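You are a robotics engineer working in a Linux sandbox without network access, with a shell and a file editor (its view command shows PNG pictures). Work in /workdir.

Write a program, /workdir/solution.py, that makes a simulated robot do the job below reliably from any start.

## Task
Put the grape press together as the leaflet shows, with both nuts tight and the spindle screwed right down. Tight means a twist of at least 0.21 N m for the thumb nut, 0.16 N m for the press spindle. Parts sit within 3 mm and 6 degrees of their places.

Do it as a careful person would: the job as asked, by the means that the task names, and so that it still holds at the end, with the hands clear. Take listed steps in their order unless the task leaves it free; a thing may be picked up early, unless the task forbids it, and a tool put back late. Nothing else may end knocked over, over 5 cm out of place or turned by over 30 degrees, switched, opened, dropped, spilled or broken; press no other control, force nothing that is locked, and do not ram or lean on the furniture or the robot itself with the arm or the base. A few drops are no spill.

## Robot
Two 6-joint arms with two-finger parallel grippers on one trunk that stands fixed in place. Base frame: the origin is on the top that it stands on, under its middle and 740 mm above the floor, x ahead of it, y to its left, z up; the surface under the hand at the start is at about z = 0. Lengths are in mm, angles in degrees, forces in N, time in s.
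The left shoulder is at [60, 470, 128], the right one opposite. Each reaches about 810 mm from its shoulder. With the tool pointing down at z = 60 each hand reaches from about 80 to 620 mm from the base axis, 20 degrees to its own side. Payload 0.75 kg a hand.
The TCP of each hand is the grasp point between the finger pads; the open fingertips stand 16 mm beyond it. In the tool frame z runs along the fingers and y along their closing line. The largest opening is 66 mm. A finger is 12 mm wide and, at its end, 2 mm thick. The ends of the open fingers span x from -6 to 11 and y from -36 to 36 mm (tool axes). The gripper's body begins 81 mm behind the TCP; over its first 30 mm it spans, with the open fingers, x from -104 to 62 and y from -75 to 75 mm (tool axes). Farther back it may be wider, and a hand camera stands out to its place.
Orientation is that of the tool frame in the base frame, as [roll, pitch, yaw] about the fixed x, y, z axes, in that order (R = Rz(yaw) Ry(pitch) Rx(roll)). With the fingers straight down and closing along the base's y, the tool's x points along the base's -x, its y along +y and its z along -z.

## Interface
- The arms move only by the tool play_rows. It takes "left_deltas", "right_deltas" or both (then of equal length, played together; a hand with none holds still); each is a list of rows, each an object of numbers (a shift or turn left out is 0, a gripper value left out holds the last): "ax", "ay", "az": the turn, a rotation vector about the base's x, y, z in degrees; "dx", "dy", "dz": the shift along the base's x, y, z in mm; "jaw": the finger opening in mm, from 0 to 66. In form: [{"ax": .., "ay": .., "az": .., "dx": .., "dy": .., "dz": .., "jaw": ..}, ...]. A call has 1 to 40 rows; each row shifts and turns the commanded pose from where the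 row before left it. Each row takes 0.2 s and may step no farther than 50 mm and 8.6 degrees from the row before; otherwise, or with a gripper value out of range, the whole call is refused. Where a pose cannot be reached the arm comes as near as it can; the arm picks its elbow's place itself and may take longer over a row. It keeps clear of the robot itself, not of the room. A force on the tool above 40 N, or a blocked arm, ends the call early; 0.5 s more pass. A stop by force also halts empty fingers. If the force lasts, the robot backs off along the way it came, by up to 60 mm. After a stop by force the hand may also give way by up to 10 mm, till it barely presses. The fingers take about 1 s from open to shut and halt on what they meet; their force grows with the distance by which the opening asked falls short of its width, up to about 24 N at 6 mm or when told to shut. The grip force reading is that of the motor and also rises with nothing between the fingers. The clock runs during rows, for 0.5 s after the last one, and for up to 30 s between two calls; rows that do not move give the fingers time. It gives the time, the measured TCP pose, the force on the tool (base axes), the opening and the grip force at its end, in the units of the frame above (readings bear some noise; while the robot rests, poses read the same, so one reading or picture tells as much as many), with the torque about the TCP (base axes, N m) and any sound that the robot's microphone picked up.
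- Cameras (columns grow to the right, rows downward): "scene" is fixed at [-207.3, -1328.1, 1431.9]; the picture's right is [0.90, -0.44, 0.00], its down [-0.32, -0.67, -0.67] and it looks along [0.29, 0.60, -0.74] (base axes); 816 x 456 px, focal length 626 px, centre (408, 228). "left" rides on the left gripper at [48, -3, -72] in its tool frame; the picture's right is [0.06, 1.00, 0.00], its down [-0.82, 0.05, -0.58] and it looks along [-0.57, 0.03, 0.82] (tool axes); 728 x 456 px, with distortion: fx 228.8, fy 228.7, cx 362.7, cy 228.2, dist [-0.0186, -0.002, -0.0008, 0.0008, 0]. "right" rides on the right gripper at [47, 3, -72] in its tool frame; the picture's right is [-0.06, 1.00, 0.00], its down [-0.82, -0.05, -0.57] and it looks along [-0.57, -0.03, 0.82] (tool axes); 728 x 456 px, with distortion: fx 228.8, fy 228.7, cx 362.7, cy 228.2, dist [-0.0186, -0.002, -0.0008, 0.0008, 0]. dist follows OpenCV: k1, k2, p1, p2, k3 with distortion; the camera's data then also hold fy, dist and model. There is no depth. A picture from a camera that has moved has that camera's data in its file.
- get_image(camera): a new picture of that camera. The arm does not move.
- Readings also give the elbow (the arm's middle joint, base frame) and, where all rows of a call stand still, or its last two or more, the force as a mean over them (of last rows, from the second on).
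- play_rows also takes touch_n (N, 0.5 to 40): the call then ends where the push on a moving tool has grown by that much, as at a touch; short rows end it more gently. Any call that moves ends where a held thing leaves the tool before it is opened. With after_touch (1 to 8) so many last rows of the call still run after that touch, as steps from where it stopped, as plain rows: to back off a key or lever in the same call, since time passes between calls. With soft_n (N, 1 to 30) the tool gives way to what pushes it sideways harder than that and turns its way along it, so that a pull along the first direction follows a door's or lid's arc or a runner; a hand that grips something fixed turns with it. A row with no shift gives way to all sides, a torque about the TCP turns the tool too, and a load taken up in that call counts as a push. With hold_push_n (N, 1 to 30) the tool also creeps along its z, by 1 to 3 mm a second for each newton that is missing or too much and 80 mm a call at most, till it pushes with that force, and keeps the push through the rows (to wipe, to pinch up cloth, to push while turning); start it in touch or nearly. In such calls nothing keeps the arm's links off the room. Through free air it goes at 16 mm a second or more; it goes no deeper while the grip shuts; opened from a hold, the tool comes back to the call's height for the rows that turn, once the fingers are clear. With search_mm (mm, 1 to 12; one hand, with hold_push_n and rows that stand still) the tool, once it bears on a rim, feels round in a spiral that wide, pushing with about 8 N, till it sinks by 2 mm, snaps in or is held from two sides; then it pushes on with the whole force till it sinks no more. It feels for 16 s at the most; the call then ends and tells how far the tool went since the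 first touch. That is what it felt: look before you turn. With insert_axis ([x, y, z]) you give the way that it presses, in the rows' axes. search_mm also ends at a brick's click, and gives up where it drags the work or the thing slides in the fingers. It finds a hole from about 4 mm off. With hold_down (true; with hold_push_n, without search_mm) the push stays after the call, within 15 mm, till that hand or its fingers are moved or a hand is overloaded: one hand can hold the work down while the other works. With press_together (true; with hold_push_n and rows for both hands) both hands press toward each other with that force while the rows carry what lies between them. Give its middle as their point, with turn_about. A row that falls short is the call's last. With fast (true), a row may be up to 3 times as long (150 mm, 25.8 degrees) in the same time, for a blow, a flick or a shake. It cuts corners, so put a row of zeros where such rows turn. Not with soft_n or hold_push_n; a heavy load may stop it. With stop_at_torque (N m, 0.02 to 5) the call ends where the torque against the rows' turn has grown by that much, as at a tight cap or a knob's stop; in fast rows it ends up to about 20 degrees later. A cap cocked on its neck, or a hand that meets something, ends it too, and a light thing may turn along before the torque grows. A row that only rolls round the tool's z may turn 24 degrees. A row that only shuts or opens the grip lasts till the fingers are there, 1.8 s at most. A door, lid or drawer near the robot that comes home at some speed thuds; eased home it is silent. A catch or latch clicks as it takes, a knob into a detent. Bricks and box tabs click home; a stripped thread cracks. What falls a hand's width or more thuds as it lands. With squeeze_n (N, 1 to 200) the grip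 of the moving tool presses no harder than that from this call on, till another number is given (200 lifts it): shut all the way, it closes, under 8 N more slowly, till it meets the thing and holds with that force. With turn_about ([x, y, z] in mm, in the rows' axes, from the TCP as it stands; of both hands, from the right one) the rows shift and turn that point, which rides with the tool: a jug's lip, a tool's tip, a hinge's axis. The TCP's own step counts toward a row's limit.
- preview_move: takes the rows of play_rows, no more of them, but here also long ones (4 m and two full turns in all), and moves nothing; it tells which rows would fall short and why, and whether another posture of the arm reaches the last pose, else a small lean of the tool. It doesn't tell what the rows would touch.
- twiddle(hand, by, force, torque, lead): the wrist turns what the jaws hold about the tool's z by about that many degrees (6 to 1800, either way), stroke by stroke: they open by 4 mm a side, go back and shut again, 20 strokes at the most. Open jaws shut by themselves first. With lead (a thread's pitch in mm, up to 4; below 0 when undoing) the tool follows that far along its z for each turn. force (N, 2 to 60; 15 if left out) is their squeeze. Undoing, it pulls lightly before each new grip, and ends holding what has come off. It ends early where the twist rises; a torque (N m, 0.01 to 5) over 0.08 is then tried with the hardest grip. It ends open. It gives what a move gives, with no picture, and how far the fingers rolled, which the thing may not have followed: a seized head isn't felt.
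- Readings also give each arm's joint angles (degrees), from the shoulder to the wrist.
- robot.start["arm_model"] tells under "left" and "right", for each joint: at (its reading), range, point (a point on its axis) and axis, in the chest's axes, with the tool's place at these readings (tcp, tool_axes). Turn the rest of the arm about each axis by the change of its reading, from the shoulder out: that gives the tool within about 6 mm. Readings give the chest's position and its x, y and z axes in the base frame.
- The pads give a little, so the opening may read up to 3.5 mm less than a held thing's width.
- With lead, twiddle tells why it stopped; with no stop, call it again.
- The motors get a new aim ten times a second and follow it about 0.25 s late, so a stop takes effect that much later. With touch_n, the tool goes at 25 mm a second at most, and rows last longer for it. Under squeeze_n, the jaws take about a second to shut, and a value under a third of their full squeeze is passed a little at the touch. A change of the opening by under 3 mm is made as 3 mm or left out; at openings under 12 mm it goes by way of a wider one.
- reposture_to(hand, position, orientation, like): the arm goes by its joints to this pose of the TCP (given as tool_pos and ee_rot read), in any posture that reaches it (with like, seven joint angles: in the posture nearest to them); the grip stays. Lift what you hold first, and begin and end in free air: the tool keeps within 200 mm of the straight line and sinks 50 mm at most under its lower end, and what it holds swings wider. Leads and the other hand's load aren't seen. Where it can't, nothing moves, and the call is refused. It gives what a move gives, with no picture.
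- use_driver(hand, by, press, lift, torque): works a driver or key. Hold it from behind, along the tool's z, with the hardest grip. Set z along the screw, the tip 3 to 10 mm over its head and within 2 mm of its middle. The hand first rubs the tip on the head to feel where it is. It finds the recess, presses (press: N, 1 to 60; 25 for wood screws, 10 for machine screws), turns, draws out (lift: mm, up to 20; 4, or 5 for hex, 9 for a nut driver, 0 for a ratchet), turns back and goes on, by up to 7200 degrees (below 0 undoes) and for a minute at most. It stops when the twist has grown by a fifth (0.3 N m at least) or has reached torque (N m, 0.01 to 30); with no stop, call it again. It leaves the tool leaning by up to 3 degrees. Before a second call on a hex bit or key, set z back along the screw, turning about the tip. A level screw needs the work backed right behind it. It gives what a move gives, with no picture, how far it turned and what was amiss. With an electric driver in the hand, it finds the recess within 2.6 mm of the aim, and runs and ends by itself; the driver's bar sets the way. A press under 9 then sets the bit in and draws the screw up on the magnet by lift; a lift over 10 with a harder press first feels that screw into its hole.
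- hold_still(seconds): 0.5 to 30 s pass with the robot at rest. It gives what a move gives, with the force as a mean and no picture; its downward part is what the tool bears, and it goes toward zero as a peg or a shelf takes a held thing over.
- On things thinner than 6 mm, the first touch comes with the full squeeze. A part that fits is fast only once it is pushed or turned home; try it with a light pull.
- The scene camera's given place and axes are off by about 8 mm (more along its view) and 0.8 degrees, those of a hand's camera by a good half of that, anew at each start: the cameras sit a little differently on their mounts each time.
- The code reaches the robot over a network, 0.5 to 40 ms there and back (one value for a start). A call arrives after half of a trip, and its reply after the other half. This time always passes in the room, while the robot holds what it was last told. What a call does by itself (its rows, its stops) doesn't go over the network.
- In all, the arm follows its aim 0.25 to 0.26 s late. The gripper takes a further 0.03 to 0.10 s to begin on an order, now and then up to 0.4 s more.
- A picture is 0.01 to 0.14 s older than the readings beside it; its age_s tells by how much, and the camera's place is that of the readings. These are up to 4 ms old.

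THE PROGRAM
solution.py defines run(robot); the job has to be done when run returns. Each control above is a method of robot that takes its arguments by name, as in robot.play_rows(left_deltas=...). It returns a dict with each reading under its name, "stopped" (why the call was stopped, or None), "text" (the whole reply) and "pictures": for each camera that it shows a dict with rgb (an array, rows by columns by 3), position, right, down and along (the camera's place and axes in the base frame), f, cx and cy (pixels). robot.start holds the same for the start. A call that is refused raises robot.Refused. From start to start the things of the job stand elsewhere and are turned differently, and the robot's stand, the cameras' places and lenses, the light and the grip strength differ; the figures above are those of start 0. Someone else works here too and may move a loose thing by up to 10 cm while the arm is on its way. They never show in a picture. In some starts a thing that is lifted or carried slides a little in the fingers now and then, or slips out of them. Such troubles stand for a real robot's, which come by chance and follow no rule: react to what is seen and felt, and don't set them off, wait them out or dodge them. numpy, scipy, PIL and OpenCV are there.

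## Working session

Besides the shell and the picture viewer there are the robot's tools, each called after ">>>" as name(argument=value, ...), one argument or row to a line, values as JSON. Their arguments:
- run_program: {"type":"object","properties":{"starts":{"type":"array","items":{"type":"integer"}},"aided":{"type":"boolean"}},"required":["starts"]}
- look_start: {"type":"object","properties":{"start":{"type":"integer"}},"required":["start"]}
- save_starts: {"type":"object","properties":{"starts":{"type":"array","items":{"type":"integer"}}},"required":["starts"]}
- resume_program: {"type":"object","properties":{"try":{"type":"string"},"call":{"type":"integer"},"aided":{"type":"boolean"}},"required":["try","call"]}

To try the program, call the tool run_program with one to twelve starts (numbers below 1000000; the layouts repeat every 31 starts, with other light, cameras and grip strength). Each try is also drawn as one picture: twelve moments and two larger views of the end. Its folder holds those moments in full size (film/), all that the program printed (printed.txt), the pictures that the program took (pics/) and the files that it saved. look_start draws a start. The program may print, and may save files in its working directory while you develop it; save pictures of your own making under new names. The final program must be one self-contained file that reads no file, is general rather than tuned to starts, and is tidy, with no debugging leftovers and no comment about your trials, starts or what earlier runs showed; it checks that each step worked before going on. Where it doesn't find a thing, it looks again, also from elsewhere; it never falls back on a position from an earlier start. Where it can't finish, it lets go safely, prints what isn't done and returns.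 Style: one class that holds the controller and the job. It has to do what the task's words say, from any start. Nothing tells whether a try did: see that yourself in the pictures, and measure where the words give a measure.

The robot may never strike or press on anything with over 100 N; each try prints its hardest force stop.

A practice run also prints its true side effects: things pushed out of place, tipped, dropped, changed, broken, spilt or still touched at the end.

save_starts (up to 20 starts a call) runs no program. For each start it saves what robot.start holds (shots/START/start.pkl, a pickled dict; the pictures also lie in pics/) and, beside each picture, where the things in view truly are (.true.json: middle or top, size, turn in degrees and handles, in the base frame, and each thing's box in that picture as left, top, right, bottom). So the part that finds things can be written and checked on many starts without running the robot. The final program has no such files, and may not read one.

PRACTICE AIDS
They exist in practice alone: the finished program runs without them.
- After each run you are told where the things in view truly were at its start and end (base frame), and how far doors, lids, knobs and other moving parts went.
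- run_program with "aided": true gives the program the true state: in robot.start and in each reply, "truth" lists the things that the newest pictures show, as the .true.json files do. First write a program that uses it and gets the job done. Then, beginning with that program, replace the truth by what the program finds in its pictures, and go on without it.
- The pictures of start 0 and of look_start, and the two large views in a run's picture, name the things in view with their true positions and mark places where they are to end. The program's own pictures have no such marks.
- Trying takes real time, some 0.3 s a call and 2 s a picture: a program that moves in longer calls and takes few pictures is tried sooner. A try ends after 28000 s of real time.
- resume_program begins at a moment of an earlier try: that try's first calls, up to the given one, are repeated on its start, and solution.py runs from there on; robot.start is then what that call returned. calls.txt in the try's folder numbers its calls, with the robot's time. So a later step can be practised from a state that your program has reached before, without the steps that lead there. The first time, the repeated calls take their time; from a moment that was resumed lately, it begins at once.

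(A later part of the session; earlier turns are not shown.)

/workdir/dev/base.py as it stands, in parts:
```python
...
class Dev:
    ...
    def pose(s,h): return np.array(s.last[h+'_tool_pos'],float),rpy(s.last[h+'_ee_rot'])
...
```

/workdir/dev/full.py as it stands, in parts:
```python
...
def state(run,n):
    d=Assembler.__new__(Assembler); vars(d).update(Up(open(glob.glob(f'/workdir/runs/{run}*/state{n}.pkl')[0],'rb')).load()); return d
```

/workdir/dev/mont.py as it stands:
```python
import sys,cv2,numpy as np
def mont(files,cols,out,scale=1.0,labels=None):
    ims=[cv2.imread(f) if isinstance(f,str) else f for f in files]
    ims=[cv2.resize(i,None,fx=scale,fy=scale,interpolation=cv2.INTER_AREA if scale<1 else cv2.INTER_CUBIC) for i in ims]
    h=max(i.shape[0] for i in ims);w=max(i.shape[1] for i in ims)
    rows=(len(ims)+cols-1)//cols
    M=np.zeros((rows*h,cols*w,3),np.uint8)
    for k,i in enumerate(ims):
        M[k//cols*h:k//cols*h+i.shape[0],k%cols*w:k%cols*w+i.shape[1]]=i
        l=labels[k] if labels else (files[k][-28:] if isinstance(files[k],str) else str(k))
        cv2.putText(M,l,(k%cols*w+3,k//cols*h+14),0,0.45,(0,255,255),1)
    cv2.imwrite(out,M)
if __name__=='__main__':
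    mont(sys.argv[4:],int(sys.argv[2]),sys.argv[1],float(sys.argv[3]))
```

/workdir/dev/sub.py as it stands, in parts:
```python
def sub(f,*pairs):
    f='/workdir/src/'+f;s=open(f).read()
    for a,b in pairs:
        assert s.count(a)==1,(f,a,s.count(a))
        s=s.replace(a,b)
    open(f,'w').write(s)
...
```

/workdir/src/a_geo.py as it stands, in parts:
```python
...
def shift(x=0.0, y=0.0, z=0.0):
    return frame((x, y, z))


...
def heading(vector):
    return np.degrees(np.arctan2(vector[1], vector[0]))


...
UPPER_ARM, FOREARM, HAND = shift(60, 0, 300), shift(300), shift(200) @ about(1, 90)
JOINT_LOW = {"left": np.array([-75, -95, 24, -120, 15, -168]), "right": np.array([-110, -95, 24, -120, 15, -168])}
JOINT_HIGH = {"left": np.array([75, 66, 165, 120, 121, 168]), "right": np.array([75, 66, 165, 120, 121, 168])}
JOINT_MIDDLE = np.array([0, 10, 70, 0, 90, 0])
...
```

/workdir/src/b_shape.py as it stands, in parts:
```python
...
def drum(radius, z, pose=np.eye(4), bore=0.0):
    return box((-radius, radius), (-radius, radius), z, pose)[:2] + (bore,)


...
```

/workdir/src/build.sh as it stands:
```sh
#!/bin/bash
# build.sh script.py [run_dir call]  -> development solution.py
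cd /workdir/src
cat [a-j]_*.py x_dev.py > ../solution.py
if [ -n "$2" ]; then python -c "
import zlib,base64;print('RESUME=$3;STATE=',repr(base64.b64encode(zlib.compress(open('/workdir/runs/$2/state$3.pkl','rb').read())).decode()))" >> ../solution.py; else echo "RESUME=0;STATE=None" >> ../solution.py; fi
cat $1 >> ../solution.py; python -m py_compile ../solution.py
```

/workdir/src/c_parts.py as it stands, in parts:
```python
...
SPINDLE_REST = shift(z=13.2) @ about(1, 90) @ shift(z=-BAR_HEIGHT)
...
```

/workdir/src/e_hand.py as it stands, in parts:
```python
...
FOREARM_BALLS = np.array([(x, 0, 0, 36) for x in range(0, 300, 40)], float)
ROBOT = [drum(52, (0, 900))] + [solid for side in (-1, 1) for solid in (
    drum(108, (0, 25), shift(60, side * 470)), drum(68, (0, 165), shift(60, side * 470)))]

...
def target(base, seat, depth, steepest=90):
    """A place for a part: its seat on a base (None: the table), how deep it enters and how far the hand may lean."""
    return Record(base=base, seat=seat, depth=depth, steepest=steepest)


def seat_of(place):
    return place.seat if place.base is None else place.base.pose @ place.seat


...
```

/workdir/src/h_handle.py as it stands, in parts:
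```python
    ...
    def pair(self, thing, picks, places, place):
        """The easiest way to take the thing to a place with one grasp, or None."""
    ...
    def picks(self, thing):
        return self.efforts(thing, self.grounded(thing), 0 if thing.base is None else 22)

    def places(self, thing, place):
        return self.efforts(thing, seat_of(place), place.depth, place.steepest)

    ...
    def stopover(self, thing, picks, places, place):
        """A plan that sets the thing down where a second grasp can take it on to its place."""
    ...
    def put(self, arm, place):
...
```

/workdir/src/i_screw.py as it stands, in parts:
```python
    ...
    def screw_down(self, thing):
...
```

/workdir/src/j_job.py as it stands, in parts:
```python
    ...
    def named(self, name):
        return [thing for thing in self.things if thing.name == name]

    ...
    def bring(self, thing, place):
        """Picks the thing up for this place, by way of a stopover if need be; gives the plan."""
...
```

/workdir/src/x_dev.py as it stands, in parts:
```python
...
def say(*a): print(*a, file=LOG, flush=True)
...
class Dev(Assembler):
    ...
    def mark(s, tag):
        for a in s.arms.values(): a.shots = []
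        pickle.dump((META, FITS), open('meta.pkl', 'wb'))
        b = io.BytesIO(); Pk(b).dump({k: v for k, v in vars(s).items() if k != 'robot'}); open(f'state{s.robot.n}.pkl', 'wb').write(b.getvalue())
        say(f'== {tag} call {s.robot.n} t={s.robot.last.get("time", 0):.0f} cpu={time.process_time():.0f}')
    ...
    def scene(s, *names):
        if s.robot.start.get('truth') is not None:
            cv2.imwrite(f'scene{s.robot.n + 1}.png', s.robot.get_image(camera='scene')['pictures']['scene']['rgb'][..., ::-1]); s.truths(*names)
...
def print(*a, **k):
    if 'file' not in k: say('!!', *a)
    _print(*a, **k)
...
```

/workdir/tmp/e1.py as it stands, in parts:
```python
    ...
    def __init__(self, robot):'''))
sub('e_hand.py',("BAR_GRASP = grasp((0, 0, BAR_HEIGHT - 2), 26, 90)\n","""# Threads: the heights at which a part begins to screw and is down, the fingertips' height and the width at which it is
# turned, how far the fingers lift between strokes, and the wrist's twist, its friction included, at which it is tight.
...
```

```bash
cd /workdir/src; cat x_dev.py; ls ../runs | tail -30
```

```text
# ======== development harness
import pickle, time, traceback, sys, base64, zlib, io, os
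np.set_printoptions(linewidth=200, suppress=True, precision=1)
LOG = open('log.txt', 'w')
def say(*a): print(*a, file=LOG, flush=True)
TRACE = open('trace.txt', 'w')
class Rec:
    def __init__(s, r, n=0): s.r = r; s.start = r.start; s.Refused = r.Refused; s.n = n; s.last = r.start; s.truth = {}
    def __getattr__(s, n):
        def f(**k):
            s.n += 1
            try: o = getattr(s.r, n)(**k)
            except s.r.Refused as e: say(s.n, n, 'REFUSED', e); raise
            if n != 'get_image':
                s.last = o; h = k.get('hand') or ('left' if 'left_deltas' in k else 'right'); rows = k.get(h + '_deltas', [])
                print(s.n, n[:5], h[0], len(rows), 'd', np.array([sum(r.get(a, 0) for r in rows) for a in ('dx', 'dy', 'dz', 'ax', 'ay', 'az')]), 'p', np.array(o[h + '_tool_pos']), 'q', np.delete(o[h + '_joint angles'], 2), 'F', o[h + '_force'], 'T', o[h + '_ft_torque'], 'g', o[h + '_finger_gap'], o[h + '_finger_force'], 'STOP' * bool(o.get('stopped')), file=TRACE, flush=True)
                notes = [l for l in o['text'].split('\n') if not l.startswith(('left_', 'right_', 'time', 'chest', 'truth'))]
                if o.get('stopped') or n != 'play_rows' or any(w in o['text'] for w in ('reach', 'sound', 'hear')): say(s.n, n, (o.get('stopped') or '')[:90], '|', ' '.join(x for x in notes if 'joints allow' not in x)[:300])
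            else: s.truth = o.get('truth')
            return o
        return f
SHAPES = {k: v for k, v in globals().items() if isinstance(v, Record) and hasattr(v, 'solids')}
class Pk(pickle.Pickler):
    def persistent_id(s, o): return next((k for k, v in SHAPES.items() if v is o), None)
class Up(pickle.Unpickler):
    def persistent_load(s, k): return SHAPES[k]
_best_fit = best_fit; FITS = []; CUR = Record(n=0)
def best_fit(view, own, guess, spread, tries, *a, **k):
    r = _best_fit(view, own, guess, spread, tries, *a, **k)
    name = next((k for k, v in SHAPES.items() if v is own), 'group')
    if r.pose is not None:
        FITS.append((view.n, own.edges[::1] if name == 'group' else None, name, view.pose, r.pose, r.match, guess))
        if CUR.n: say('    fit', view.n, name, f'{r.match:.2f}/{r.share:.2f}', 'd', twist(inverse(guess) @ r.pose), 'at', r.pose[:3, 3])
    elif CUR.n: say('    fit', view.n, name, 'none')
    return r
class Dev(Assembler):
    def snap(s, arm):
        shot = super().snap(arm); shot.n = s.robot.n; p = shot.picture
        cv2.imwrite(f'v{shot.n}.png', p['rgb'][..., ::-1]); META[shot.n] = dict(pic={k: v for k, v in p.items() if k != 'rgb'}, side=arm.side, joints=shot.joints, gap=shot.gap, truth=s.robot.truth, grip=arm.grip if arm.held else None)
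        return shot
    def view(s, shot):
        v = super().view(shot); v.n = shot.n
        if shot.n in META: META[shot.n].update(camera=v.pose, tool=s.tool(shot.arm, shot.joints))
        return v
    def send(s, arm, aims, **k):
        q0, a0 = arm.joints.copy(), arm.aim.copy(); ok = super().send(arm, aims, **k); r = s.robot.last
        JOINTS.append(dict(n=s.robot.n, side=arm.side, q0=q0, a0=a0, aims=np.array(aims), a=arm.aim.copy(), q=arm.joints.copy(), ok=ok, held=arm.held and arm.held.name, F=r[arm.side + '_force'], T=r[arm.side + '_ft_torque'], opt=k)); return ok
    def mark(s, tag):
        for a in s.arms.values(): a.shots = []
        pickle.dump((META, FITS), open('meta.pkl', 'wb'))
        b = io.BytesIO(); Pk(b).dump({k: v for k, v in vars(s).items() if k != 'robot'}); open(f'state{s.robot.n}.pkl', 'wb').write(b.getvalue())
        say(f'== {tag} call {s.robot.n} t={s.robot.last.get("time", 0):.0f} cpu={time.process_time():.0f}')
    def pick(s, p):
        say(s.robot.n, 'pick', p.thing.name, p.arm.side, 'at', p.thing.pose[:3, 3], 'w', p.width, 'tilt', round(180 - tilt(p.thing.pose @ p.hold)), 'cost', round(p.cost, 1), 'to', seat_of(p.place)[:3, 3])
        super().pick(p); say(s.robot.n, '  gap', p.arm.gap)
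    def sight(s, arm, base):
        r = super().sight(arm, base); t = arm.held
        say(s.robot.n, '  sight', r, 'grip change', twist(shift(*-PAD) @ arm.grip @ inverse(arm.first_grip) @ shift(*PAD)), 'on base', twist(inverse(base.pose) @ t.pose) if base else '', 'tilt', round(tilt(t.pose), 1)); s.truths(t.name.split()[-1], 'pan'); return r
    def truths(s, *names):
        for o in s.robot.truth or []:
            if any(n in o['name'] for n in names): say('      truth', {k: v for k, v in o.items() if k not in ('box', 'size')})
    def line_up(s, arm, j):
        n = s.robot.n; g = super().line_up(arm, j); d = arm.joints.copy(); d[1] = g[1]
        say(s.robot.n, '  line_up', s.robot.n - n, 'calls; miss', (s.tool(arm, d) @ arm.grip - s.tool(arm, g) @ arm.grip)[:3, 3], 'ang', twist(s.tool(arm) @ inverse(s.tool(arm, j)))[3:], 'lead', (arm.lead - LEAD).ravel()); return g
    def height_over(s, arm, p):
        h = super().height_over(arm, p); say(s.robot.n, f'  height {h:.1f} of {p.depth} off', (s.tool(arm) @ arm.grip - seat_of(p))[:2, 3], 'F', s.robot.last[arm.side + '_force'], 'gap', arm.gap); return h
    def recover(s):
        say(s.robot.n, 'RECOVER'); s.mark('trouble'); s.scene()
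        super().recover(); s.mark('recovered')
    def scene(s, *names):
        if s.robot.start.get('truth') is not None:
            cv2.imwrite(f'scene{s.robot.n + 1}.png', s.robot.get_image(camera='scene')['pictures']['scene']['rgb'][..., ::-1]); s.truths(*names)
    def where(s, arm, tag=''):
        r = s.robot.last; P = inverse(s.pan.pose) @ s.tool(arm) @ arm.grip
        say(s.robot.n, tag, 'at', P[:3, 3], 'tilt', round(tilt(P), 1), 'roll', round(arm.joints[5], 1), 'F', r[arm.side + '_force'], 'T', r[arm.side + '_ft_torque'], 'g', arm.gap, r[arm.side + '_finger_force'], 'sound' if 'sound' in r['text'] else '')
    def wind(s, arm, thing, *a, **k):
        q = arm.joints[5]; ran = super().wind(arm, thing, *a, **k); r = s.robot.last; P = inverse(s.pan.pose) @ s.tool(arm) @ shift(z=16)
        say(s.robot.n, f'  wind {q:.0f}>{arm.joints[5]:.0f} {ran} twist {s.wrist_twist(arm):.2f} tips', P[:3, 3], 'F', r[arm.side + '_force'], 'T', r[arm.side + '_ft_torque'], 'g', arm.gap); return ran
    def gauge(s, arm, thing):
        p = thing.pose; super().gauge(arm, thing); say(s.robot.n, '  gauge', (inverse(s.pan.pose) @ thing.pose)[:3, 3], 'change', twist(inverse(p) @ thing.pose)[[2, 5]])
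    def stance(s, thing):
        r = super().stance(thing); say(s.robot.n, 'stance', r[0].side, r[2]); return r
    def finish(s, p):
        super().finish(p); s.mark(p.thing.name)
META = {}; JOINTS = []
_print = print
def print(*a, **k):
    if 'file' not in k: say('!!', *a)
    _print(*a, **k)
def run(robot):
    d = Dev.__new__(Dev) if STATE else Dev(Rec(robot, RESUME))
    try:
        if STATE:
            vars(d).update(Up(io.BytesIO(zlib.decompress(base64.b64decode(STATE)))).load()); d.robot = Rec(robot, RESUME); CUR.n = 1
            for a in d.arms.values(): a.lead = LEAD.copy(); vars(a).setdefault('watching', False)
            for t in d.things: vars(t).setdefault('lost', False)
            if 'left_tool_pos' in robot.start: d.sense(robot.start)
        script(d)
    except Exception as e:
        say(traceback.format_exc()); print('FAILED', d.robot.n, repr(e))
    finally:
        pickle.dump((META, FITS), open('meta.pkl', 'wb')); pickle.dump(JOINTS, open('joints.pkl', 'wb')); d.mark('end')
011_start12
012_start0
013_start0
014_start0
015_start0
016_start0
017_start0
018_start0
019_start0
019_start31
020_start0
021_start0
022_start0
022_start1
023_start0
023_start1
023_start31
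024_start0
025_start0
026_start0
027_start0
028_start0
029_start0
030_start0
031_start0
032_start0
033_start0
034_start0
035_start0
036_start0
```

```bash
cd /workdir/dev; cat sub.py; cat lay.py; cat full.py; cat lib.py; ls; ls ../shots/0; python - <<'E'
import json,glob
f=sorted(glob.glob('/workdir/shots/0/pics/*scene*.true.json'))
print(f)
for o in json.load(open(f[0])): print(o)
E
```

```text
def sub(f,*pairs):
    f='/workdir/src/'+f;s=open(f).read()
    for a,b in pairs:
        assert s.count(a)==1,(f,a,s.count(a))
        s=s.replace(a,b)
    open(f,'w').write(s)
def cut(f,start,end,new):
    f='/workdir/src/'+f;s=open(f).read()
    assert s.count(start)==1,(start,s.count(start))
    a=s.index(start);b=s.index(end,a+1) if end else len(s)
    open(f,'w').write(s[:a]+new+s[b:])
from lib import *
import json
P={}
for k in range(16):
    for f in glob.glob(f'/workdir/shots/{k}/**/*.true.json',recursive=True):
        t=json.load(open(f)); t=t if isinstance(t,list) else t.get('things',t)
        for o in t:
            if 'pan' in o['name']: P[k]=o
if __name__=='__main__':
  print(P[0])
  for k,o in sorted(P.items()):
    T=shift(*o['centre'][:2])@about(2,o['yaw'])@shift(0,10)
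    c=T[:2,3]; ps=[carry(T,(s*115,0,0))[:2] for s in (-1,1)]
    D=lambda p:[round(length(p-S[:2,3])) for S in SHOULDER.values()]
    print(k,c.round(),round(o['yaw']),'centre',D(c),'posts',[(p.round().tolist(),D(p)) for p in ps])
import sys,pickle,glob,time,io,os
os.chdir('/workdir/tmp')
src=''.join(open(f).read() for f in sorted(glob.glob('/workdir/src/[a-j]_*.py')))
exec(compile(src,'src','exec'))
_lib=open('/workdir/dev/lib.py').read(); sys.path.insert(0,'/workdir/dev'); exec(_lib[_lib.index('from mont'):])
SHAPES={k:v for k,v in globals().items() if isinstance(v,Record) and hasattr(v,'solids')}
class Up(pickle.Unpickler):
    def persistent_load(s,k): return SHAPES[k]
def state(run,n):
    d=Assembler.__new__(Assembler); vars(d).update(Up(open(glob.glob(f'/workdir/runs/{run}*/state{n}.pkl')[0],'rb')).load()); return d
import sys,pickle,glob,time
src=''.join(open(f).read() for f in sorted(glob.glob('/workdir/src/[a-d]_*.py')))
exec(compile(src,'src','exec'))
from mont import mont
np.set_printoptions(linewidth=200,suppress=True,precision=2)
def reading(r,h):
    T=frame(r[h+'_tool_pos']);T[:3,:3]=Rotation.from_euler('xyz',r[h+'_ee_rot'],degrees=True).as_matrix();return T
def campose(p):
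    T=frame(p['position']);T[:3,:3]=Rotation.from_matrix(np.c_[p['right'],p['down'],p['along']]).as_matrix();return T
def shots(f):
    L=pickle.load(open(f,'rb'));S=[];last=None
    for e in L:
        n,k,r=e[:3]
        if n=='get_image':
            h=k['camera']
            if h=='scene' or last is None: S.append(None);continue
            p=r['pictures'][h];T=reading(last,h)
            S.append(Record(side=h,pic=p,q=solve(h,T),gap=last[h+'_finger_gap'],mount=inverse(T)@campose(p),truth=r.get('truth',[])))
        elif 'left_tool_pos' in r: last=r
    return S
def view(s,cal,mount=None):
    T=true_links(s.side,s.q,cal)[2]
    return make_view(s.pic,T@(s.mount if mount is None else mount)@frame(cal[15:18],cal[18:]),T,s.gap)
def draw(v,items,sc=1,col=(0,255,0)):
    im=cv2.resize(np.clip(v.image[...,::-1],0,255).astype(np.uint8),None,fx=sc,fy=sc,interpolation=cv2.INTER_CUBIC)
    c,_=cv2.findContours(v.free.astype(np.uint8),cv2.RETR_LIST,cv2.CHAIN_APPROX_SIMPLE);cv2.drawContours(im,[(x*sc).astype(int) for x in c],-1,(255,128,0))
    for sh,T in items:
        E=visible_edges(sh,carry(inverse(T),v.eye))
        for u in project(v,carry(T,E[:,:3])): cv2.circle(im,tuple(int(x) for x in (u*sc+(sc-1)/2)*16),10,col,-1,cv2.LINE_AA,4)
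    return im
def ground(v,u,z):
    p=cv2.undistortPoints(np.array([[u]],float),np.array([[v.focal[0],0,v.centre[0]],[0,v.focal[1],v.centre[1]],[0,0,1]]),np.array(v.lens,float))[0,0]
    d=v.pose[:3,:3]@[*p,1];return v.eye+d*(z-v.eye[2])/d[2]
class Run:
    def __init__(s,name):
        s.dir=glob.glob(f'/workdir/runs/{name}*')[0]; s.meta,s.fits=pickle.load(open(s.dir+'/meta.pkl','rb'))
    def view(s,n):
        m=s.meta[n]; p=dict(m['pic'],rgb=cv2.imread(f'{s.dir}/v{n}.png')[...,::-1]); v=make_view(p,m['camera'],m['tool'],m['gap']); v.tool=m['tool']; v.grip=m['grip']; v.n=n; return v
    def show(s,n,sc=1,only=None):
        v=s.view(n); items=[(globals()[f[2]] if f[1] is None else shape([],[f[1]]),f[4]) for f in s.fits if f[0]==n and (only is None or f[2]==only)]
        return draw(v,items,sc)
a6.py
acc.py
base.py
cal.py
cal0.pkl
cal9.pkl
det.py
dims.py
f_pan.py
full.py
geo.py
j1.py
j2.py
k1.pkl
k1.py
k2.py
k3.pkl
k3.py
k4.py
k5.pkl
k5.py
k6.py
lay.py
lg
lib.py
m_pan.py
mont.py
old_draw_pan.txt
pan.pkl
plot.py
pv.py
pv2.py
reach.py
sh.py
sp1.py
sp2.py
sp3.py
sp4.py
sub.py
t.py
t2.py
pics
start.pkl
['/workdir/shots/0/pics/000_scene.true.json']
time_s
things
```

```bash
cd /workdir/dev; python - <<'E'
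import json,glob
for f in sorted(glob.glob('/workdir/shots/0/pics/*.true.json')):
    print(f)
    for o in json.load(open(f))['things']: print({k:v for k,v in o.items() if k!='box'})
E
cat pv2.py; grep -n "" ../runs/036_start0/log.txt | head -60
```

```text
/workdir/shots/0/pics/000_left.true.json
{'name': 'grape press pan', 'centre': [370.0, -117.0, 94.0], 'size': [262.0, 222.0, 188.0], 'yaw': -95.0, 'tilt': 0, 'foot_top_z': [0.0, 188.0]}
{'name': 'drain board', 'centre': [478.0, -384.0, 17.0], 'size': [113.0, 113.0, 34.0], 'yaw': 18.0, 'tilt': 0, 'foot_top_z': [0.0, 34.0]}
{'name': 'oak stave', 'centre': [191.0, 150.0, 51.0], 'size': [28.0, 12.0, 90.0], 'yaw': -55.0, 'tilt': 0, 'foot_top_z': [6.0, 96.0]}
{'name': 'oak stave', 'centre': [218.0, 112.0, 51.0], 'size': [28.0, 12.0, 90.0], 'yaw': -55.0, 'tilt': 0, 'foot_top_z': [6.0, 96.0]}
{'name': 'oak stave', 'centre': [244.0, 75.0, 51.0], 'size': [28.0, 12.0, 90.0], 'yaw': -55.0, 'tilt': 0, 'foot_top_z': [6.0, 96.0]}
{'name': 'oak stave', 'centre': [235.0, 181.0, 51.0], 'size': [28.0, 12.0, 90.0], 'yaw': -55.0, 'tilt': 0, 'foot_top_z': [6.0, 96.0]}
{'name': 'oak stave', 'centre': [262.0, 143.0, 51.0], 'size': [28.0, 12.0, 90.0], 'yaw': -55.0, 'tilt': 0, 'foot_top_z': [6.0, 96.0]}
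{'name': 'oak stave', 'centre': [288.0, 106.0, 51.0], 'size': [28.0, 12.0, 90.0], 'yaw': -55.0, 'tilt': 0, 'foot_top_z': [6.0, 96.0]}
{'name': 'oak stave', 'centre': [293.0, -326.0, 51.0], 'size': [28.0, 12.0, 90.0], 'yaw': -78.0, 'tilt': 0, 'foot_top_z': [6.0, 96.0]}
{'name': 'oak stave', 'centre': [303.0, -370.0, 51.0], 'size': [28.0, 12.0, 90.0], 'yaw': -78.0, 'tilt': 0, 'foot_top_z': [6.0, 96.0]}
{'name': 'oak stave', 'centre': [313.0, -415.0, 51.0], 'size': [28.0, 12.0, 90.0], 'yaw': -78.0, 'tilt': 0, 'foot_top_z': [6.0, 96.0]}
{'name': 'oak stave', 'centre': [346.0, -314.0, 51.0], 'size': [28.0, 12.0, 90.0], 'yaw': -78.0, 'tilt': 0, 'foot_top_z': [6.0, 96.0]}
{'name': 'oak stave', 'centre': [356.0, -359.0, 51.0], 'size': [28.0, 12.0, 90.0], 'yaw': -78.0, 'tilt': 0, 'foot_top_z': [6.0, 96.0]}
{'name': 'oak stave', 'centre': [366.0, -404.0, 51.0], 'size': [28.0, 12.0, 90.0], 'yaw': -78.0, 'tilt': 0, 'foot_top_z': [6.0, 96.0]}
{'name': 'basket hoop', 'centre': [458.0, 128.0, 9.0], 'size': [168.0, 168.0, 18.0], 'yaw': -90.0, 'tilt': 0, 'foot_top_z': [0.0, 18.0]}
{'name': 'pressing plate', 'centre': [428.0, -632.0, 43.0], 'size': [125.0, 125.0, 85.0], 'yaw': 34.0, 'tilt': 0, 'foot_top_z': [0.0, 85.0]}
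/workdir/shots/0/pics/000_right.true.json
{'name': 'grape press pan', 'centre': [370.0, -117.0, 94.0], 'size': [262.0, 222.0, 188.0], 'yaw': -95.0, 'tilt': 0, 'foot_top_z': [0.0, 188.0]}
{'name': 'drain board', 'centre': [478.0, -384.0, 17.0], 'size': [113.0, 113.0, 34.0], 'yaw': 18.0, 'tilt': 0, 'foot_top_z': [0.0, 34.0]}
{'name': 'oak stave', 'centre': [191.0, 150.0, 51.0], 'size': [28.0, 12.0, 90.0], 'yaw': -55.0, 'tilt': 0, 'foot_top_z': [6.0, 96.0]}
{'name': 'oak stave', 'centre': [218.0, 112.0, 51.0], 'size': [28.0, 12.0, 90.0], 'yaw': -55.0, 'tilt': 0, 'foot_top_z': [6.0, 96.0]}
{'name': 'oak stave', 'centre': [244.0, 75.0, 51.0], 'size': [28.0, 12.0, 90.0], 'yaw': -55.0, 'tilt': 0, 'foot_top_z': [6.0, 96.0]}
{'name': 'oak stave', 'centre': [235.0, 181.0, 51.0], 'size': [28.0, 12.0, 90.0], 'yaw': -55.0, 'tilt': 0, 'foot_top_z': [6.0, 96.0]}
{'name': 'oak stave', 'centre': [262.0, 143.0, 51.0], 'size': [28.0, 12.0, 90.0], 'yaw': -55.0, 'tilt': 0, 'foot_top_z': [6.0, 96.0]}
{'name': 'oak stave', 'centre': [288.0, 106.0, 51.0], 'size': [28.0, 12.0, 90.0], 'yaw': -55.0, 'tilt': 0, 'foot_top_z': [6.0, 96.0]}
{'name': 'oak stave', 'centre': [293.0, -326.0, 51.0], 'size': [28.0, 12.0, 90.0], 'yaw': -78.0, 'tilt': 0, 'foot_top_z': [6.0, 96.0]}
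{'name': 'oak stave', 'centre': [303.0, -370.0, 51.0], 'size': [28.0, 12.0, 90.0], 'yaw': -78.0, 'tilt': 0, 'foot_top_z': [6.0, 96.0]}
{'name': 'oak stave', 'centre': [313.0, -415.0, 51.0], 'size': [28.0, 12.0, 90.0], 'yaw': -78.0, 'tilt': 0, 'foot_top_z': [6.0, 96.0]}
{'name': 'oak stave', 'centre': [346.0, -314.0, 51.0], 'size': [28.0, 12.0, 90.0], 'yaw': -78.0, 'tilt': 0, 'foot_top_z': [6.0, 96.0]}
{'name': 'oak stave', 'centre': [356.0, -359.0, 51.0], 'size': [28.0, 12.0, 90.0], 'yaw': -78.0, 'tilt': 0, 'foot_top_z': [6.0, 96.0]}
{'name': 'oak stave', 'centre': [366.0, -404.0, 51.0], 'size': [28.0, 12.0, 90.0], 'yaw': -78.0, 'tilt': 0, 'foot_top_z': [6.0, 96.0]}
{'name': 'basket hoop', 'centre': [458.0, 128.0, 9.0], 'size': [168.0, 168.0, 18.0], 'yaw': -90.0, 'tilt': 0, 'foot_top_z': [0.0, 18.0]}
{'name': 'pressing plate', 'centre': [428.0, -632.0, 43.0], 'size': [125.0, 125.0, 85.0], 'yaw': 34.0, 'tilt': 0, 'foot_top_z': [0.0, 85.0]}
/workdir/shots/0/pics/000_scene.true.json
{'name': 'grape press pan', 'centre': [370.0, -117.0, 94.0], 'size': [262.0, 222.0, 188.0], 'yaw': -95.0, 'tilt': 0, 'foot_top_z': [0.0, 188.0]}
{'name': 'drain board', 'centre': [478.0, -384.0, 17.0], 'size': [113.0, 113.0, 34.0], 'yaw': 18.0, 'tilt': 0, 'foot_top_z': [0.0, 34.0]}
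{'name': 'oak stave', 'centre': [191.0, 150.0, 51.0], 'size': [28.0, 12.0, 90.0], 'yaw': -55.0, 'tilt': 0, 'foot_top_z': [6.0, 96.0]}
{'name': 'oak stave', 'centre': [218.0, 112.0, 51.0], 'size': [28.0, 12.0, 90.0], 'yaw': -55.0, 'tilt': 0, 'foot_top_z': [6.0, 96.0]}
{'name': 'oak stave', 'centre': [244.0, 75.0, 51.0], 'size': [28.0, 12.0, 90.0], 'yaw': -55.0, 'tilt': 0, 'foot_top_z': [6.0, 96.0]}
{'name': 'oak stave', 'centre': [235.0, 181.0, 51.0], 'size': [28.0, 12.0, 90.0], 'yaw': -55.0, 'tilt': 0, 'foot_top_z': [6.0, 96.0]}
{'name': 'oak stave', 'centre': [262.0, 143.0, 51.0], 'size': [28.0, 12.0, 90.0], 'yaw': -55.0, 'tilt': 0, 'foot_top_z': [6.0, 96.0]}
{'name': 'oak stave', 'centre': [288.0, 106.0, 51.0], 'size': [28.0, 12.0, 90.0], 'yaw': -55.0, 'tilt': 0, 'foot_top_z': [6.0, 96.0]}
{'name': 'oak stave', 'centre': [293.0, -326.0, 51.0], 'size': [28.0, 12.0, 90.0], 'yaw': -78.0, 'tilt': 0, 'foot_top_z': [6.0, 96.0]}
{'name': 'oak stave', 'centre': [303.0, -370.0, 51.0], 'size': [28.0, 12.0, 90.0], 'yaw': -78.0, 'tilt': 0, 'foot_top_z': [6.0, 96.0]}
{'name': 'oak stave', 'centre': [313.0, -415.0, 51.0], 'size': [28.0, 12.0, 90.0], 'yaw': -78.0, 'tilt': 0, 'foot_top_z': [6.0, 96.0]}
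{'name': 'oak stave', 'centre': [346.0, -314.0, 51.0], 'size': [28.0, 12.0, 90.0], 'yaw': -78.0, 'tilt': 0, 'foot_top_z': [6.0, 96.0]}
{'name': 'oak stave', 'centre': [356.0, -359.0, 51.0], 'size': [28.0, 12.0, 90.0], 'yaw': -78.0, 'tilt': 0, 'foot_top_z': [6.0, 96.0]}
{'name': 'oak stave', 'centre': [366.0, -404.0, 51.0], 'size': [28.0, 12.0, 90.0], 'yaw': -78.0, 'tilt': 0, 'foot_top_z': [6.0, 96.0]}
{'name': 'basket hoop', 'centre': [458.0, 128.0, 9.0], 'size': [168.0, 168.0, 18.0], 'yaw': -90.0, 'tilt': 0, 'foot_top_z': [0.0, 18.0]}
{'name': 'pressing plate', 'centre': [428.0, -632.0, 43.0], 'size': [125.0, 125.0, 85.0], 'yaw': 34.0, 'tilt': 0, 'foot_top_z': [0.0, 85.0]}
from full import *
import re
D=pickle.load(open('/workdir/tmp/pv.pkl','rb'))
out=lambda d:d[1][0]*(1 if d[0]=='left' else -1)
print('outward ok',sorted((round(out(d)),round(d[1][1])) for d in D if d[3]=='ok' and out(d)>58))
print('outward bad',sorted((round(out(d)),round(d[1][1])) for d in D if d[3]!='ok' and out(d)>58))
print('inward ok',sorted(round(-out(d)) for d in D if d[3]=='ok' and -out(d)>70))
E=[d for d in D if out(d)<64]
for r,h,f,fh in product((80,86,90,94),(120,165,200),(108,120),(25,45)):
    S=[drum(52,(0,900))]+[s for side in(-1,1) for s in (drum(f,(0,fh),shift(60,side*470)),drum(r,(0,h),shift(60,side*470)))]
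    c=np.array([room(links(d[0],d[1])[2],hand_balls(66),S,table=False) for d in E]); ok=np.array([d[3]=='ok' for d in E])
    print(r,h,f,fh,'missed',np.sort(c[~ok&(c>1.5)]).round(0),'lost',(ok&(c<1.5)).sum())
1:1 reposture_to  | 
2:2 reposture_to  | 
3:== end call 4 t=7 cpu=2
```

```bash
cd /workdir/dev; python - <<'E'
from sub import *
sub('a_geo.py',('"right": np.array([-110, -95','"right": np.array([-64, -95'),('JOINT_HIGH = {"left": np.array([75, 66','JOINT_HIGH = {"left": np.array([64, 66'))
sub('e_hand.py',('''ROBOT = [drum(52, (0, 900))] + [solid for side in (-1, 1) for solid in (
    drum(108, (0, 25), shift(60, side * 470)), drum(68, (0, 165), shift(60, side * 470)))]''',
'''ROBOT = [drum(52, (0, 900))] + [drum(radius, (0, top), shift(60, side * 470))
                                for side in (-1, 1) for radius, top in ((118, 45), (92, 120), (82, 165))]'''))
E
cat > t3.py <<'E'
from full import *
d=state('030_start0',658)
for a in d.arms.values(): vars(a).setdefault('watching',False)
for t in d.things: vars(t).setdefault('lost',False)
sp = d.named('spindle')[0]; sp.pose = sp.pose @ shift(z=2); sp.rest = SPINDLE_REST
t=time.time()
pk=d.picks(sp); place=target(d.pan, shift(z=139.5), 38.5); pl=d.places(sp,place)
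print(len(pk),len(pl)); print({k:round(v[0],1) for k,v in pk.items()}); print({k:round(v[0],1) for k,v in pl.items()})
p=d.pair(sp,pk,pl,place) or d.stopover(sp,pk,pl,place); print(p and (p.arm.side,p.cost,seat_of(p.place)[:3,3]), time.time()-t)
for t in d.things: print(t.name,t.pose[:3,3].round(),round(heading(t.pose[:,0])))
E
python t3.py
```

```text
4 14
{('right', 0): np.float64(0.6), ('right', 16): np.float64(1.1), ('right', 31): np.float64(0.9), ('right', 39): np.float64(1.3)}
{('left', 4): np.float64(1.1), ('left', 12): np.float64(1.2), ('left', 19): np.float64(5.4), ('left', 27): np.float64(1.9), ('left', 36): np.float64(3.8), ('left', 43): np.float64(2.4), ('right', 3): np.float64(0.9), ('right', 11): np.float64(1.4), ('right', 12): np.float64(3.0), ('right', 19): np.float64(3.4), ('right', 27): np.float64(1.3), ('right', 35): np.float64(2.1), ('right', 36): np.float64(3.7), ('right', 43): np.float64(2.1)}
('right', np.float64(7.823393099485401), array([170. , -50. ,  13.2])) 3.3373050689697266
pan [ 387. -118.    1.] -95
leaflet [ 600. -134.    2.] 2
rack [ 335. -366.    1.] -78
stave [ 298. -327.    7.] -78
stave [ 351. -316.    7.] -78
stave [ 308. -372.    7.] -78
stave [ 361. -361.    7.] -78
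stave [ 318. -417.    7.] -78
stave [ 371. -406.    7.] -78
rack [246. 130.   2.] -55
stave [198. 152.   8.] -55
stave [242. 183.   8.] -55
stave [224. 114.   8.] -55
stave [268. 146.   8.] -55
stave [251.  77.   8.] -55
stave [295. 108.   8.] -55
hoop [465. 128.  -0.] -12
beam [ 387. -118.  151.] -95
thumb nut [ 376. -232.  170.] 114
thumb nut [396.  -3. 178.] 145
pressing plate [ 387. -118.   41.] -95
block [ 285. -517.    5.] 0
spindle [ 254. -574.   11.] 162
drain board [ 387. -118.   25.] 25
```

```bash
cd /workdir/src; cat > s2.py <<'E'
def script(d):
    sp = d.named('spindle')[0]; sp.pose = sp.pose @ shift(z=2); sp.rest = SPINDLE_REST
    plan = d.bring(sp, target(d.pan, shift(z=139.5), 38.5)); d.mark('spindle held'); d.put(plan.arm, plan.place); d.mark('spindle on'); d.scene('pan')
    try:
        d.screw_down(sp)
    except Setback as e: say('SETBACK', e)
    d.mark('spindle'); d.scene('pan')
    d.screw_down(d.named('thumb nut')[1]); d.mark('nut2'); d.scene('pan')
E
./build.sh s2.py 030_start0 658
```

```text
(no output)
```

>>> resume_program(
  try="030_start0",
  call=658,
  aided=true,
)

```text
start 0: the program ran to its end; ended at 1037 s after 35 calls; force stops 0; side effects: none; picture: runs/037_start0/film.png
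truly, at the start (base frame, mm): grape press pan middle [370.0, -117.0, 94.0], turned -95.0 degrees; drain board middle [478.0, -384.0, 17.0], turned 18.0 degrees; oak stave middle [191.0, 150.0, 51.0], turned -55.0 degrees; oak stave middle [218.0, 112.0, 51.0], turned -55.0 degrees; oak stave middle [244.0, 75.0, 51.0], turned -55.0 degrees; oak stave middle [235.0, 181.0, 51.0], turned -55.0 degrees; oak stave middle [262.0, 143.0, 51.0], turned -55.0 degrees; oak stave middle [288.0, 106.0, 51.0], turned -55.0 degrees; oak stave middle [293.0, -326.0, 51.0], turned -78.0 degrees; oak stave middle [303.0, -370.0, 51.0], turned -78.0 degrees; oak stave middle [313.0, -415.0, 51.0], turned -78.0 degrees; oak stave middle [346.0, -314.0, 51.0], turned -78.0 degrees; oak stave middle [356.0, -359.0, 51.0], turned -78.0 degrees; oak stave middle [366.0, -404.0, 51.0], turned -78.0 degrees; basket hoop middle [458.0, 128.0, 9.0], turned -90.0 degrees; pressing plate middle [428.0, -632.0, 43.0], turned 34.0 degrees
truly, at the end (base frame, mm): grape press pan middle [370.0, -117.0, 94.0], turned -95.0 degrees; oak stave middle [191.0, 150.0, 51.0], turned -55.0 degrees; oak stave middle [218.0, 112.0, 51.0], turned -55.0 degrees; oak stave middle [244.0, 75.0, 51.0], turned -55.0 degrees; oak stave middle [235.0, 181.0, 51.0], turned -55.0 degrees; oak stave middle [262.0, 143.0, 51.0], turned -55.0 degrees; oak stave middle [288.0, 106.0, 51.0], turned -55.0 degrees; oak stave middle [293.0, -326.0, 51.0], turned -78.0 degrees; oak stave middle [303.0, -370.0, 51.0], turned -78.0 degrees; oak stave middle [313.0, -415.0, 51.0], turned -78.0 degrees; oak stave middle [346.0, -314.0, 51.0], turned -78.0 degrees; oak stave middle [356.0, -359.0, 51.0], turned -78.0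 degrees; oak stave middle [366.0, -404.0, 51.0], turned -78.0 degrees; basket hoop middle [458.0, 128.0, 9.0], turned -90.0 degrees; pressing plate middle [381.0, -119.0, 83.0], turned 96.0 degrees; press crossbar middle [381.0, -118.0, 164.0], turned 85.0 degrees
FAILED 693 Setback('the arm was stopped on its way')
```

```bash
cd /workdir/dev; ./lg 037 | cut -c1-260 | tail -40; tail -5 ../runs/037_start0/trace.txt
```

```text
658 pick spindle right at [ 253.9 -573.8   10.7] w 9 tilt 26 cost 7.8 to [170.  -50.   13.2]
670   gap 9.2
672   sight True grip change [-1.   0.3 -0.6  1.6 -0.8  0.2] on base  tilt 91.4
674   height 0.4 of 0 off [-1.7 -0.7] F [0.4, 0.7, 7.1] gap 9.2
677 pick spindle right at [170.  -50.   13.2] w 9 tilt 38 cost 4.5 to [ 386.6 -117.9  140.3]
692   gap 13.0
== spindle held call 692 t=1036 cpu=6
693 play_rows stopped in row 1 (right hand): the held thing left the tool; the commanded pose is now the | stopped in row 1 (right hand): the held thing left the tool; th
Traceback (most recent call last):
<run_path>.Setback: the arm was stopped on its way

!! FAILED 693 Setback('the arm was stopped on its way')
== end call 693 t=1037 cpu=6
689 play_ r 1 d [-0.5 -0.6 -0.9 -0.1  0.1  0. ] p [ 191.6 -128.6   23.5] q [ 49.1  10.5 132.8  69.5  41.4 153.4] F [1.5, -4.3, 12.4] T [-0.2, -0.18, -0.1] g 19.8 0.1 
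690 play_ r 1 d [ 4.7  3.8  9.4  1.4 -1.1 -0.2] p [ 191.7 -128.6   23.5] q [ 49.1  10.5 132.8  69.5  41.5 153.4] F [0.5, -3.9, 3.8] T [0.06, 0.14, 0.1] g 19.8 0.1 
691 play_ r 1 d [0 0 0 0 0 0] p [ 191.  -128.3   23.3] q [ 49.3  10.5 132.8  69.4  41.3 153.8] F [0.2, -1.7, 0.0] T [0.05, 0.21, 0.11] g 9.2 23.5 
692 play_ r 5 d [ 2.1  2.7 32.9  1.3 -1.  -0. ] p [ 192.9 -128.2   47.3] q [ 49.3   6.3 132.   64.5  42.7 159.9] F [-1.0, 0.0, -4.6] T [-0.05, -0.23, -0.15] g 13.0 0.1 
693 play_ r 36 d [ 160.3   -1.9  220.5   14.9 -159.6   83.2] p [ 193.1 -126.4   54.7] q [ 49.3   5.3 131.9  64.7  43.1 159.8] F [-0.5, 0.3, 1.1] T [-0.06, 0.0, 0.1] g 0.0 19.2 STOP
```

```bash
cd /workdir/runs; grep -l -i "left the tool\|slipped\|has moved" */log.txt; for r in $(grep -l -i "left the tool\|slipped\|has moved" */log.txt); do echo == $r; grep -n -i "left the tool\|slipped\|has moved\| pick " $r | cut -c1-170 | tail -8; done; echo; for r in 0[12]?_* 03?_*; do echo $r $(grep -c " pick " $r/log.txt 2>/dev/null); done | awk '$2>0' | tr '\n' ';'; ls 037_start0; cat 037_start0/calls.txt | tail -4
```

```text
015_start0/log.txt
022_start1/log.txt
029_start0/log.txt
037_start0/log.txt
== 015_start0/log.txt
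6:106 play_rows stopped in row 1 (right hand): the held thing left the tool; the commanded pose is now the | stopped in row 1 (right hand): the held thing left the tool; 
== 022_start1/log.txt
4:116 pick drain board right at [ 433.  -413.9   -0.4] w 17 tilt 2 cost 0.1 to [ 367.3 -119.9   24. ]
7:128 play_rows stopped in row 6 (right hand): the held thing left the tool; the commanded pose is now the | stopped in row 6 (right hand): the held thing left the tool; 
== 029_start0/log.txt
74:329 play_rows stopped in row 3 (right hand): the held thing left the tool; the commanded pose is now the | stopped in row 3 (right hand): the held thing left the tool;
== 037_start0/log.txt
1:658 pick spindle right at [ 253.9 -573.8   10.7] w 9 tilt 26 cost 7.8 to [170.  -50.   13.2]
10:677 pick spindle right at [170.  -50.   13.2] w 9 tilt 38 cost 4.5 to [ 386.6 -117.9  140.3]
15:693 play_rows stopped in row 1 (right hand): the held thing left the tool; the commanded pose is now the | stopped in row 1 (right hand): the held thing left the tool;

012_start0 3;016_start0 13;018_start0 1;021_start0 6;022_start0 1;022_start1 1;023_start0 7;023_start1 14;023_start31 7;024_start0 1;025_start0 2;026_start0 2;030_start0 1;034_start0 2;035_start0 1;037_start0 2;calls.txt
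film
film.png
joints.pkl
log.txt
meta.pkl
pics
printed.txt
solution.py
state692.pkl
state693.pkl
trace.txt
v661.png
v664.png
v672.png
v680.png
v684.png
690 1033.3 s play_rows
691 1034.3 s play_rows
692 1035.8 s play_rows
693 1037.0 s play_rows
```

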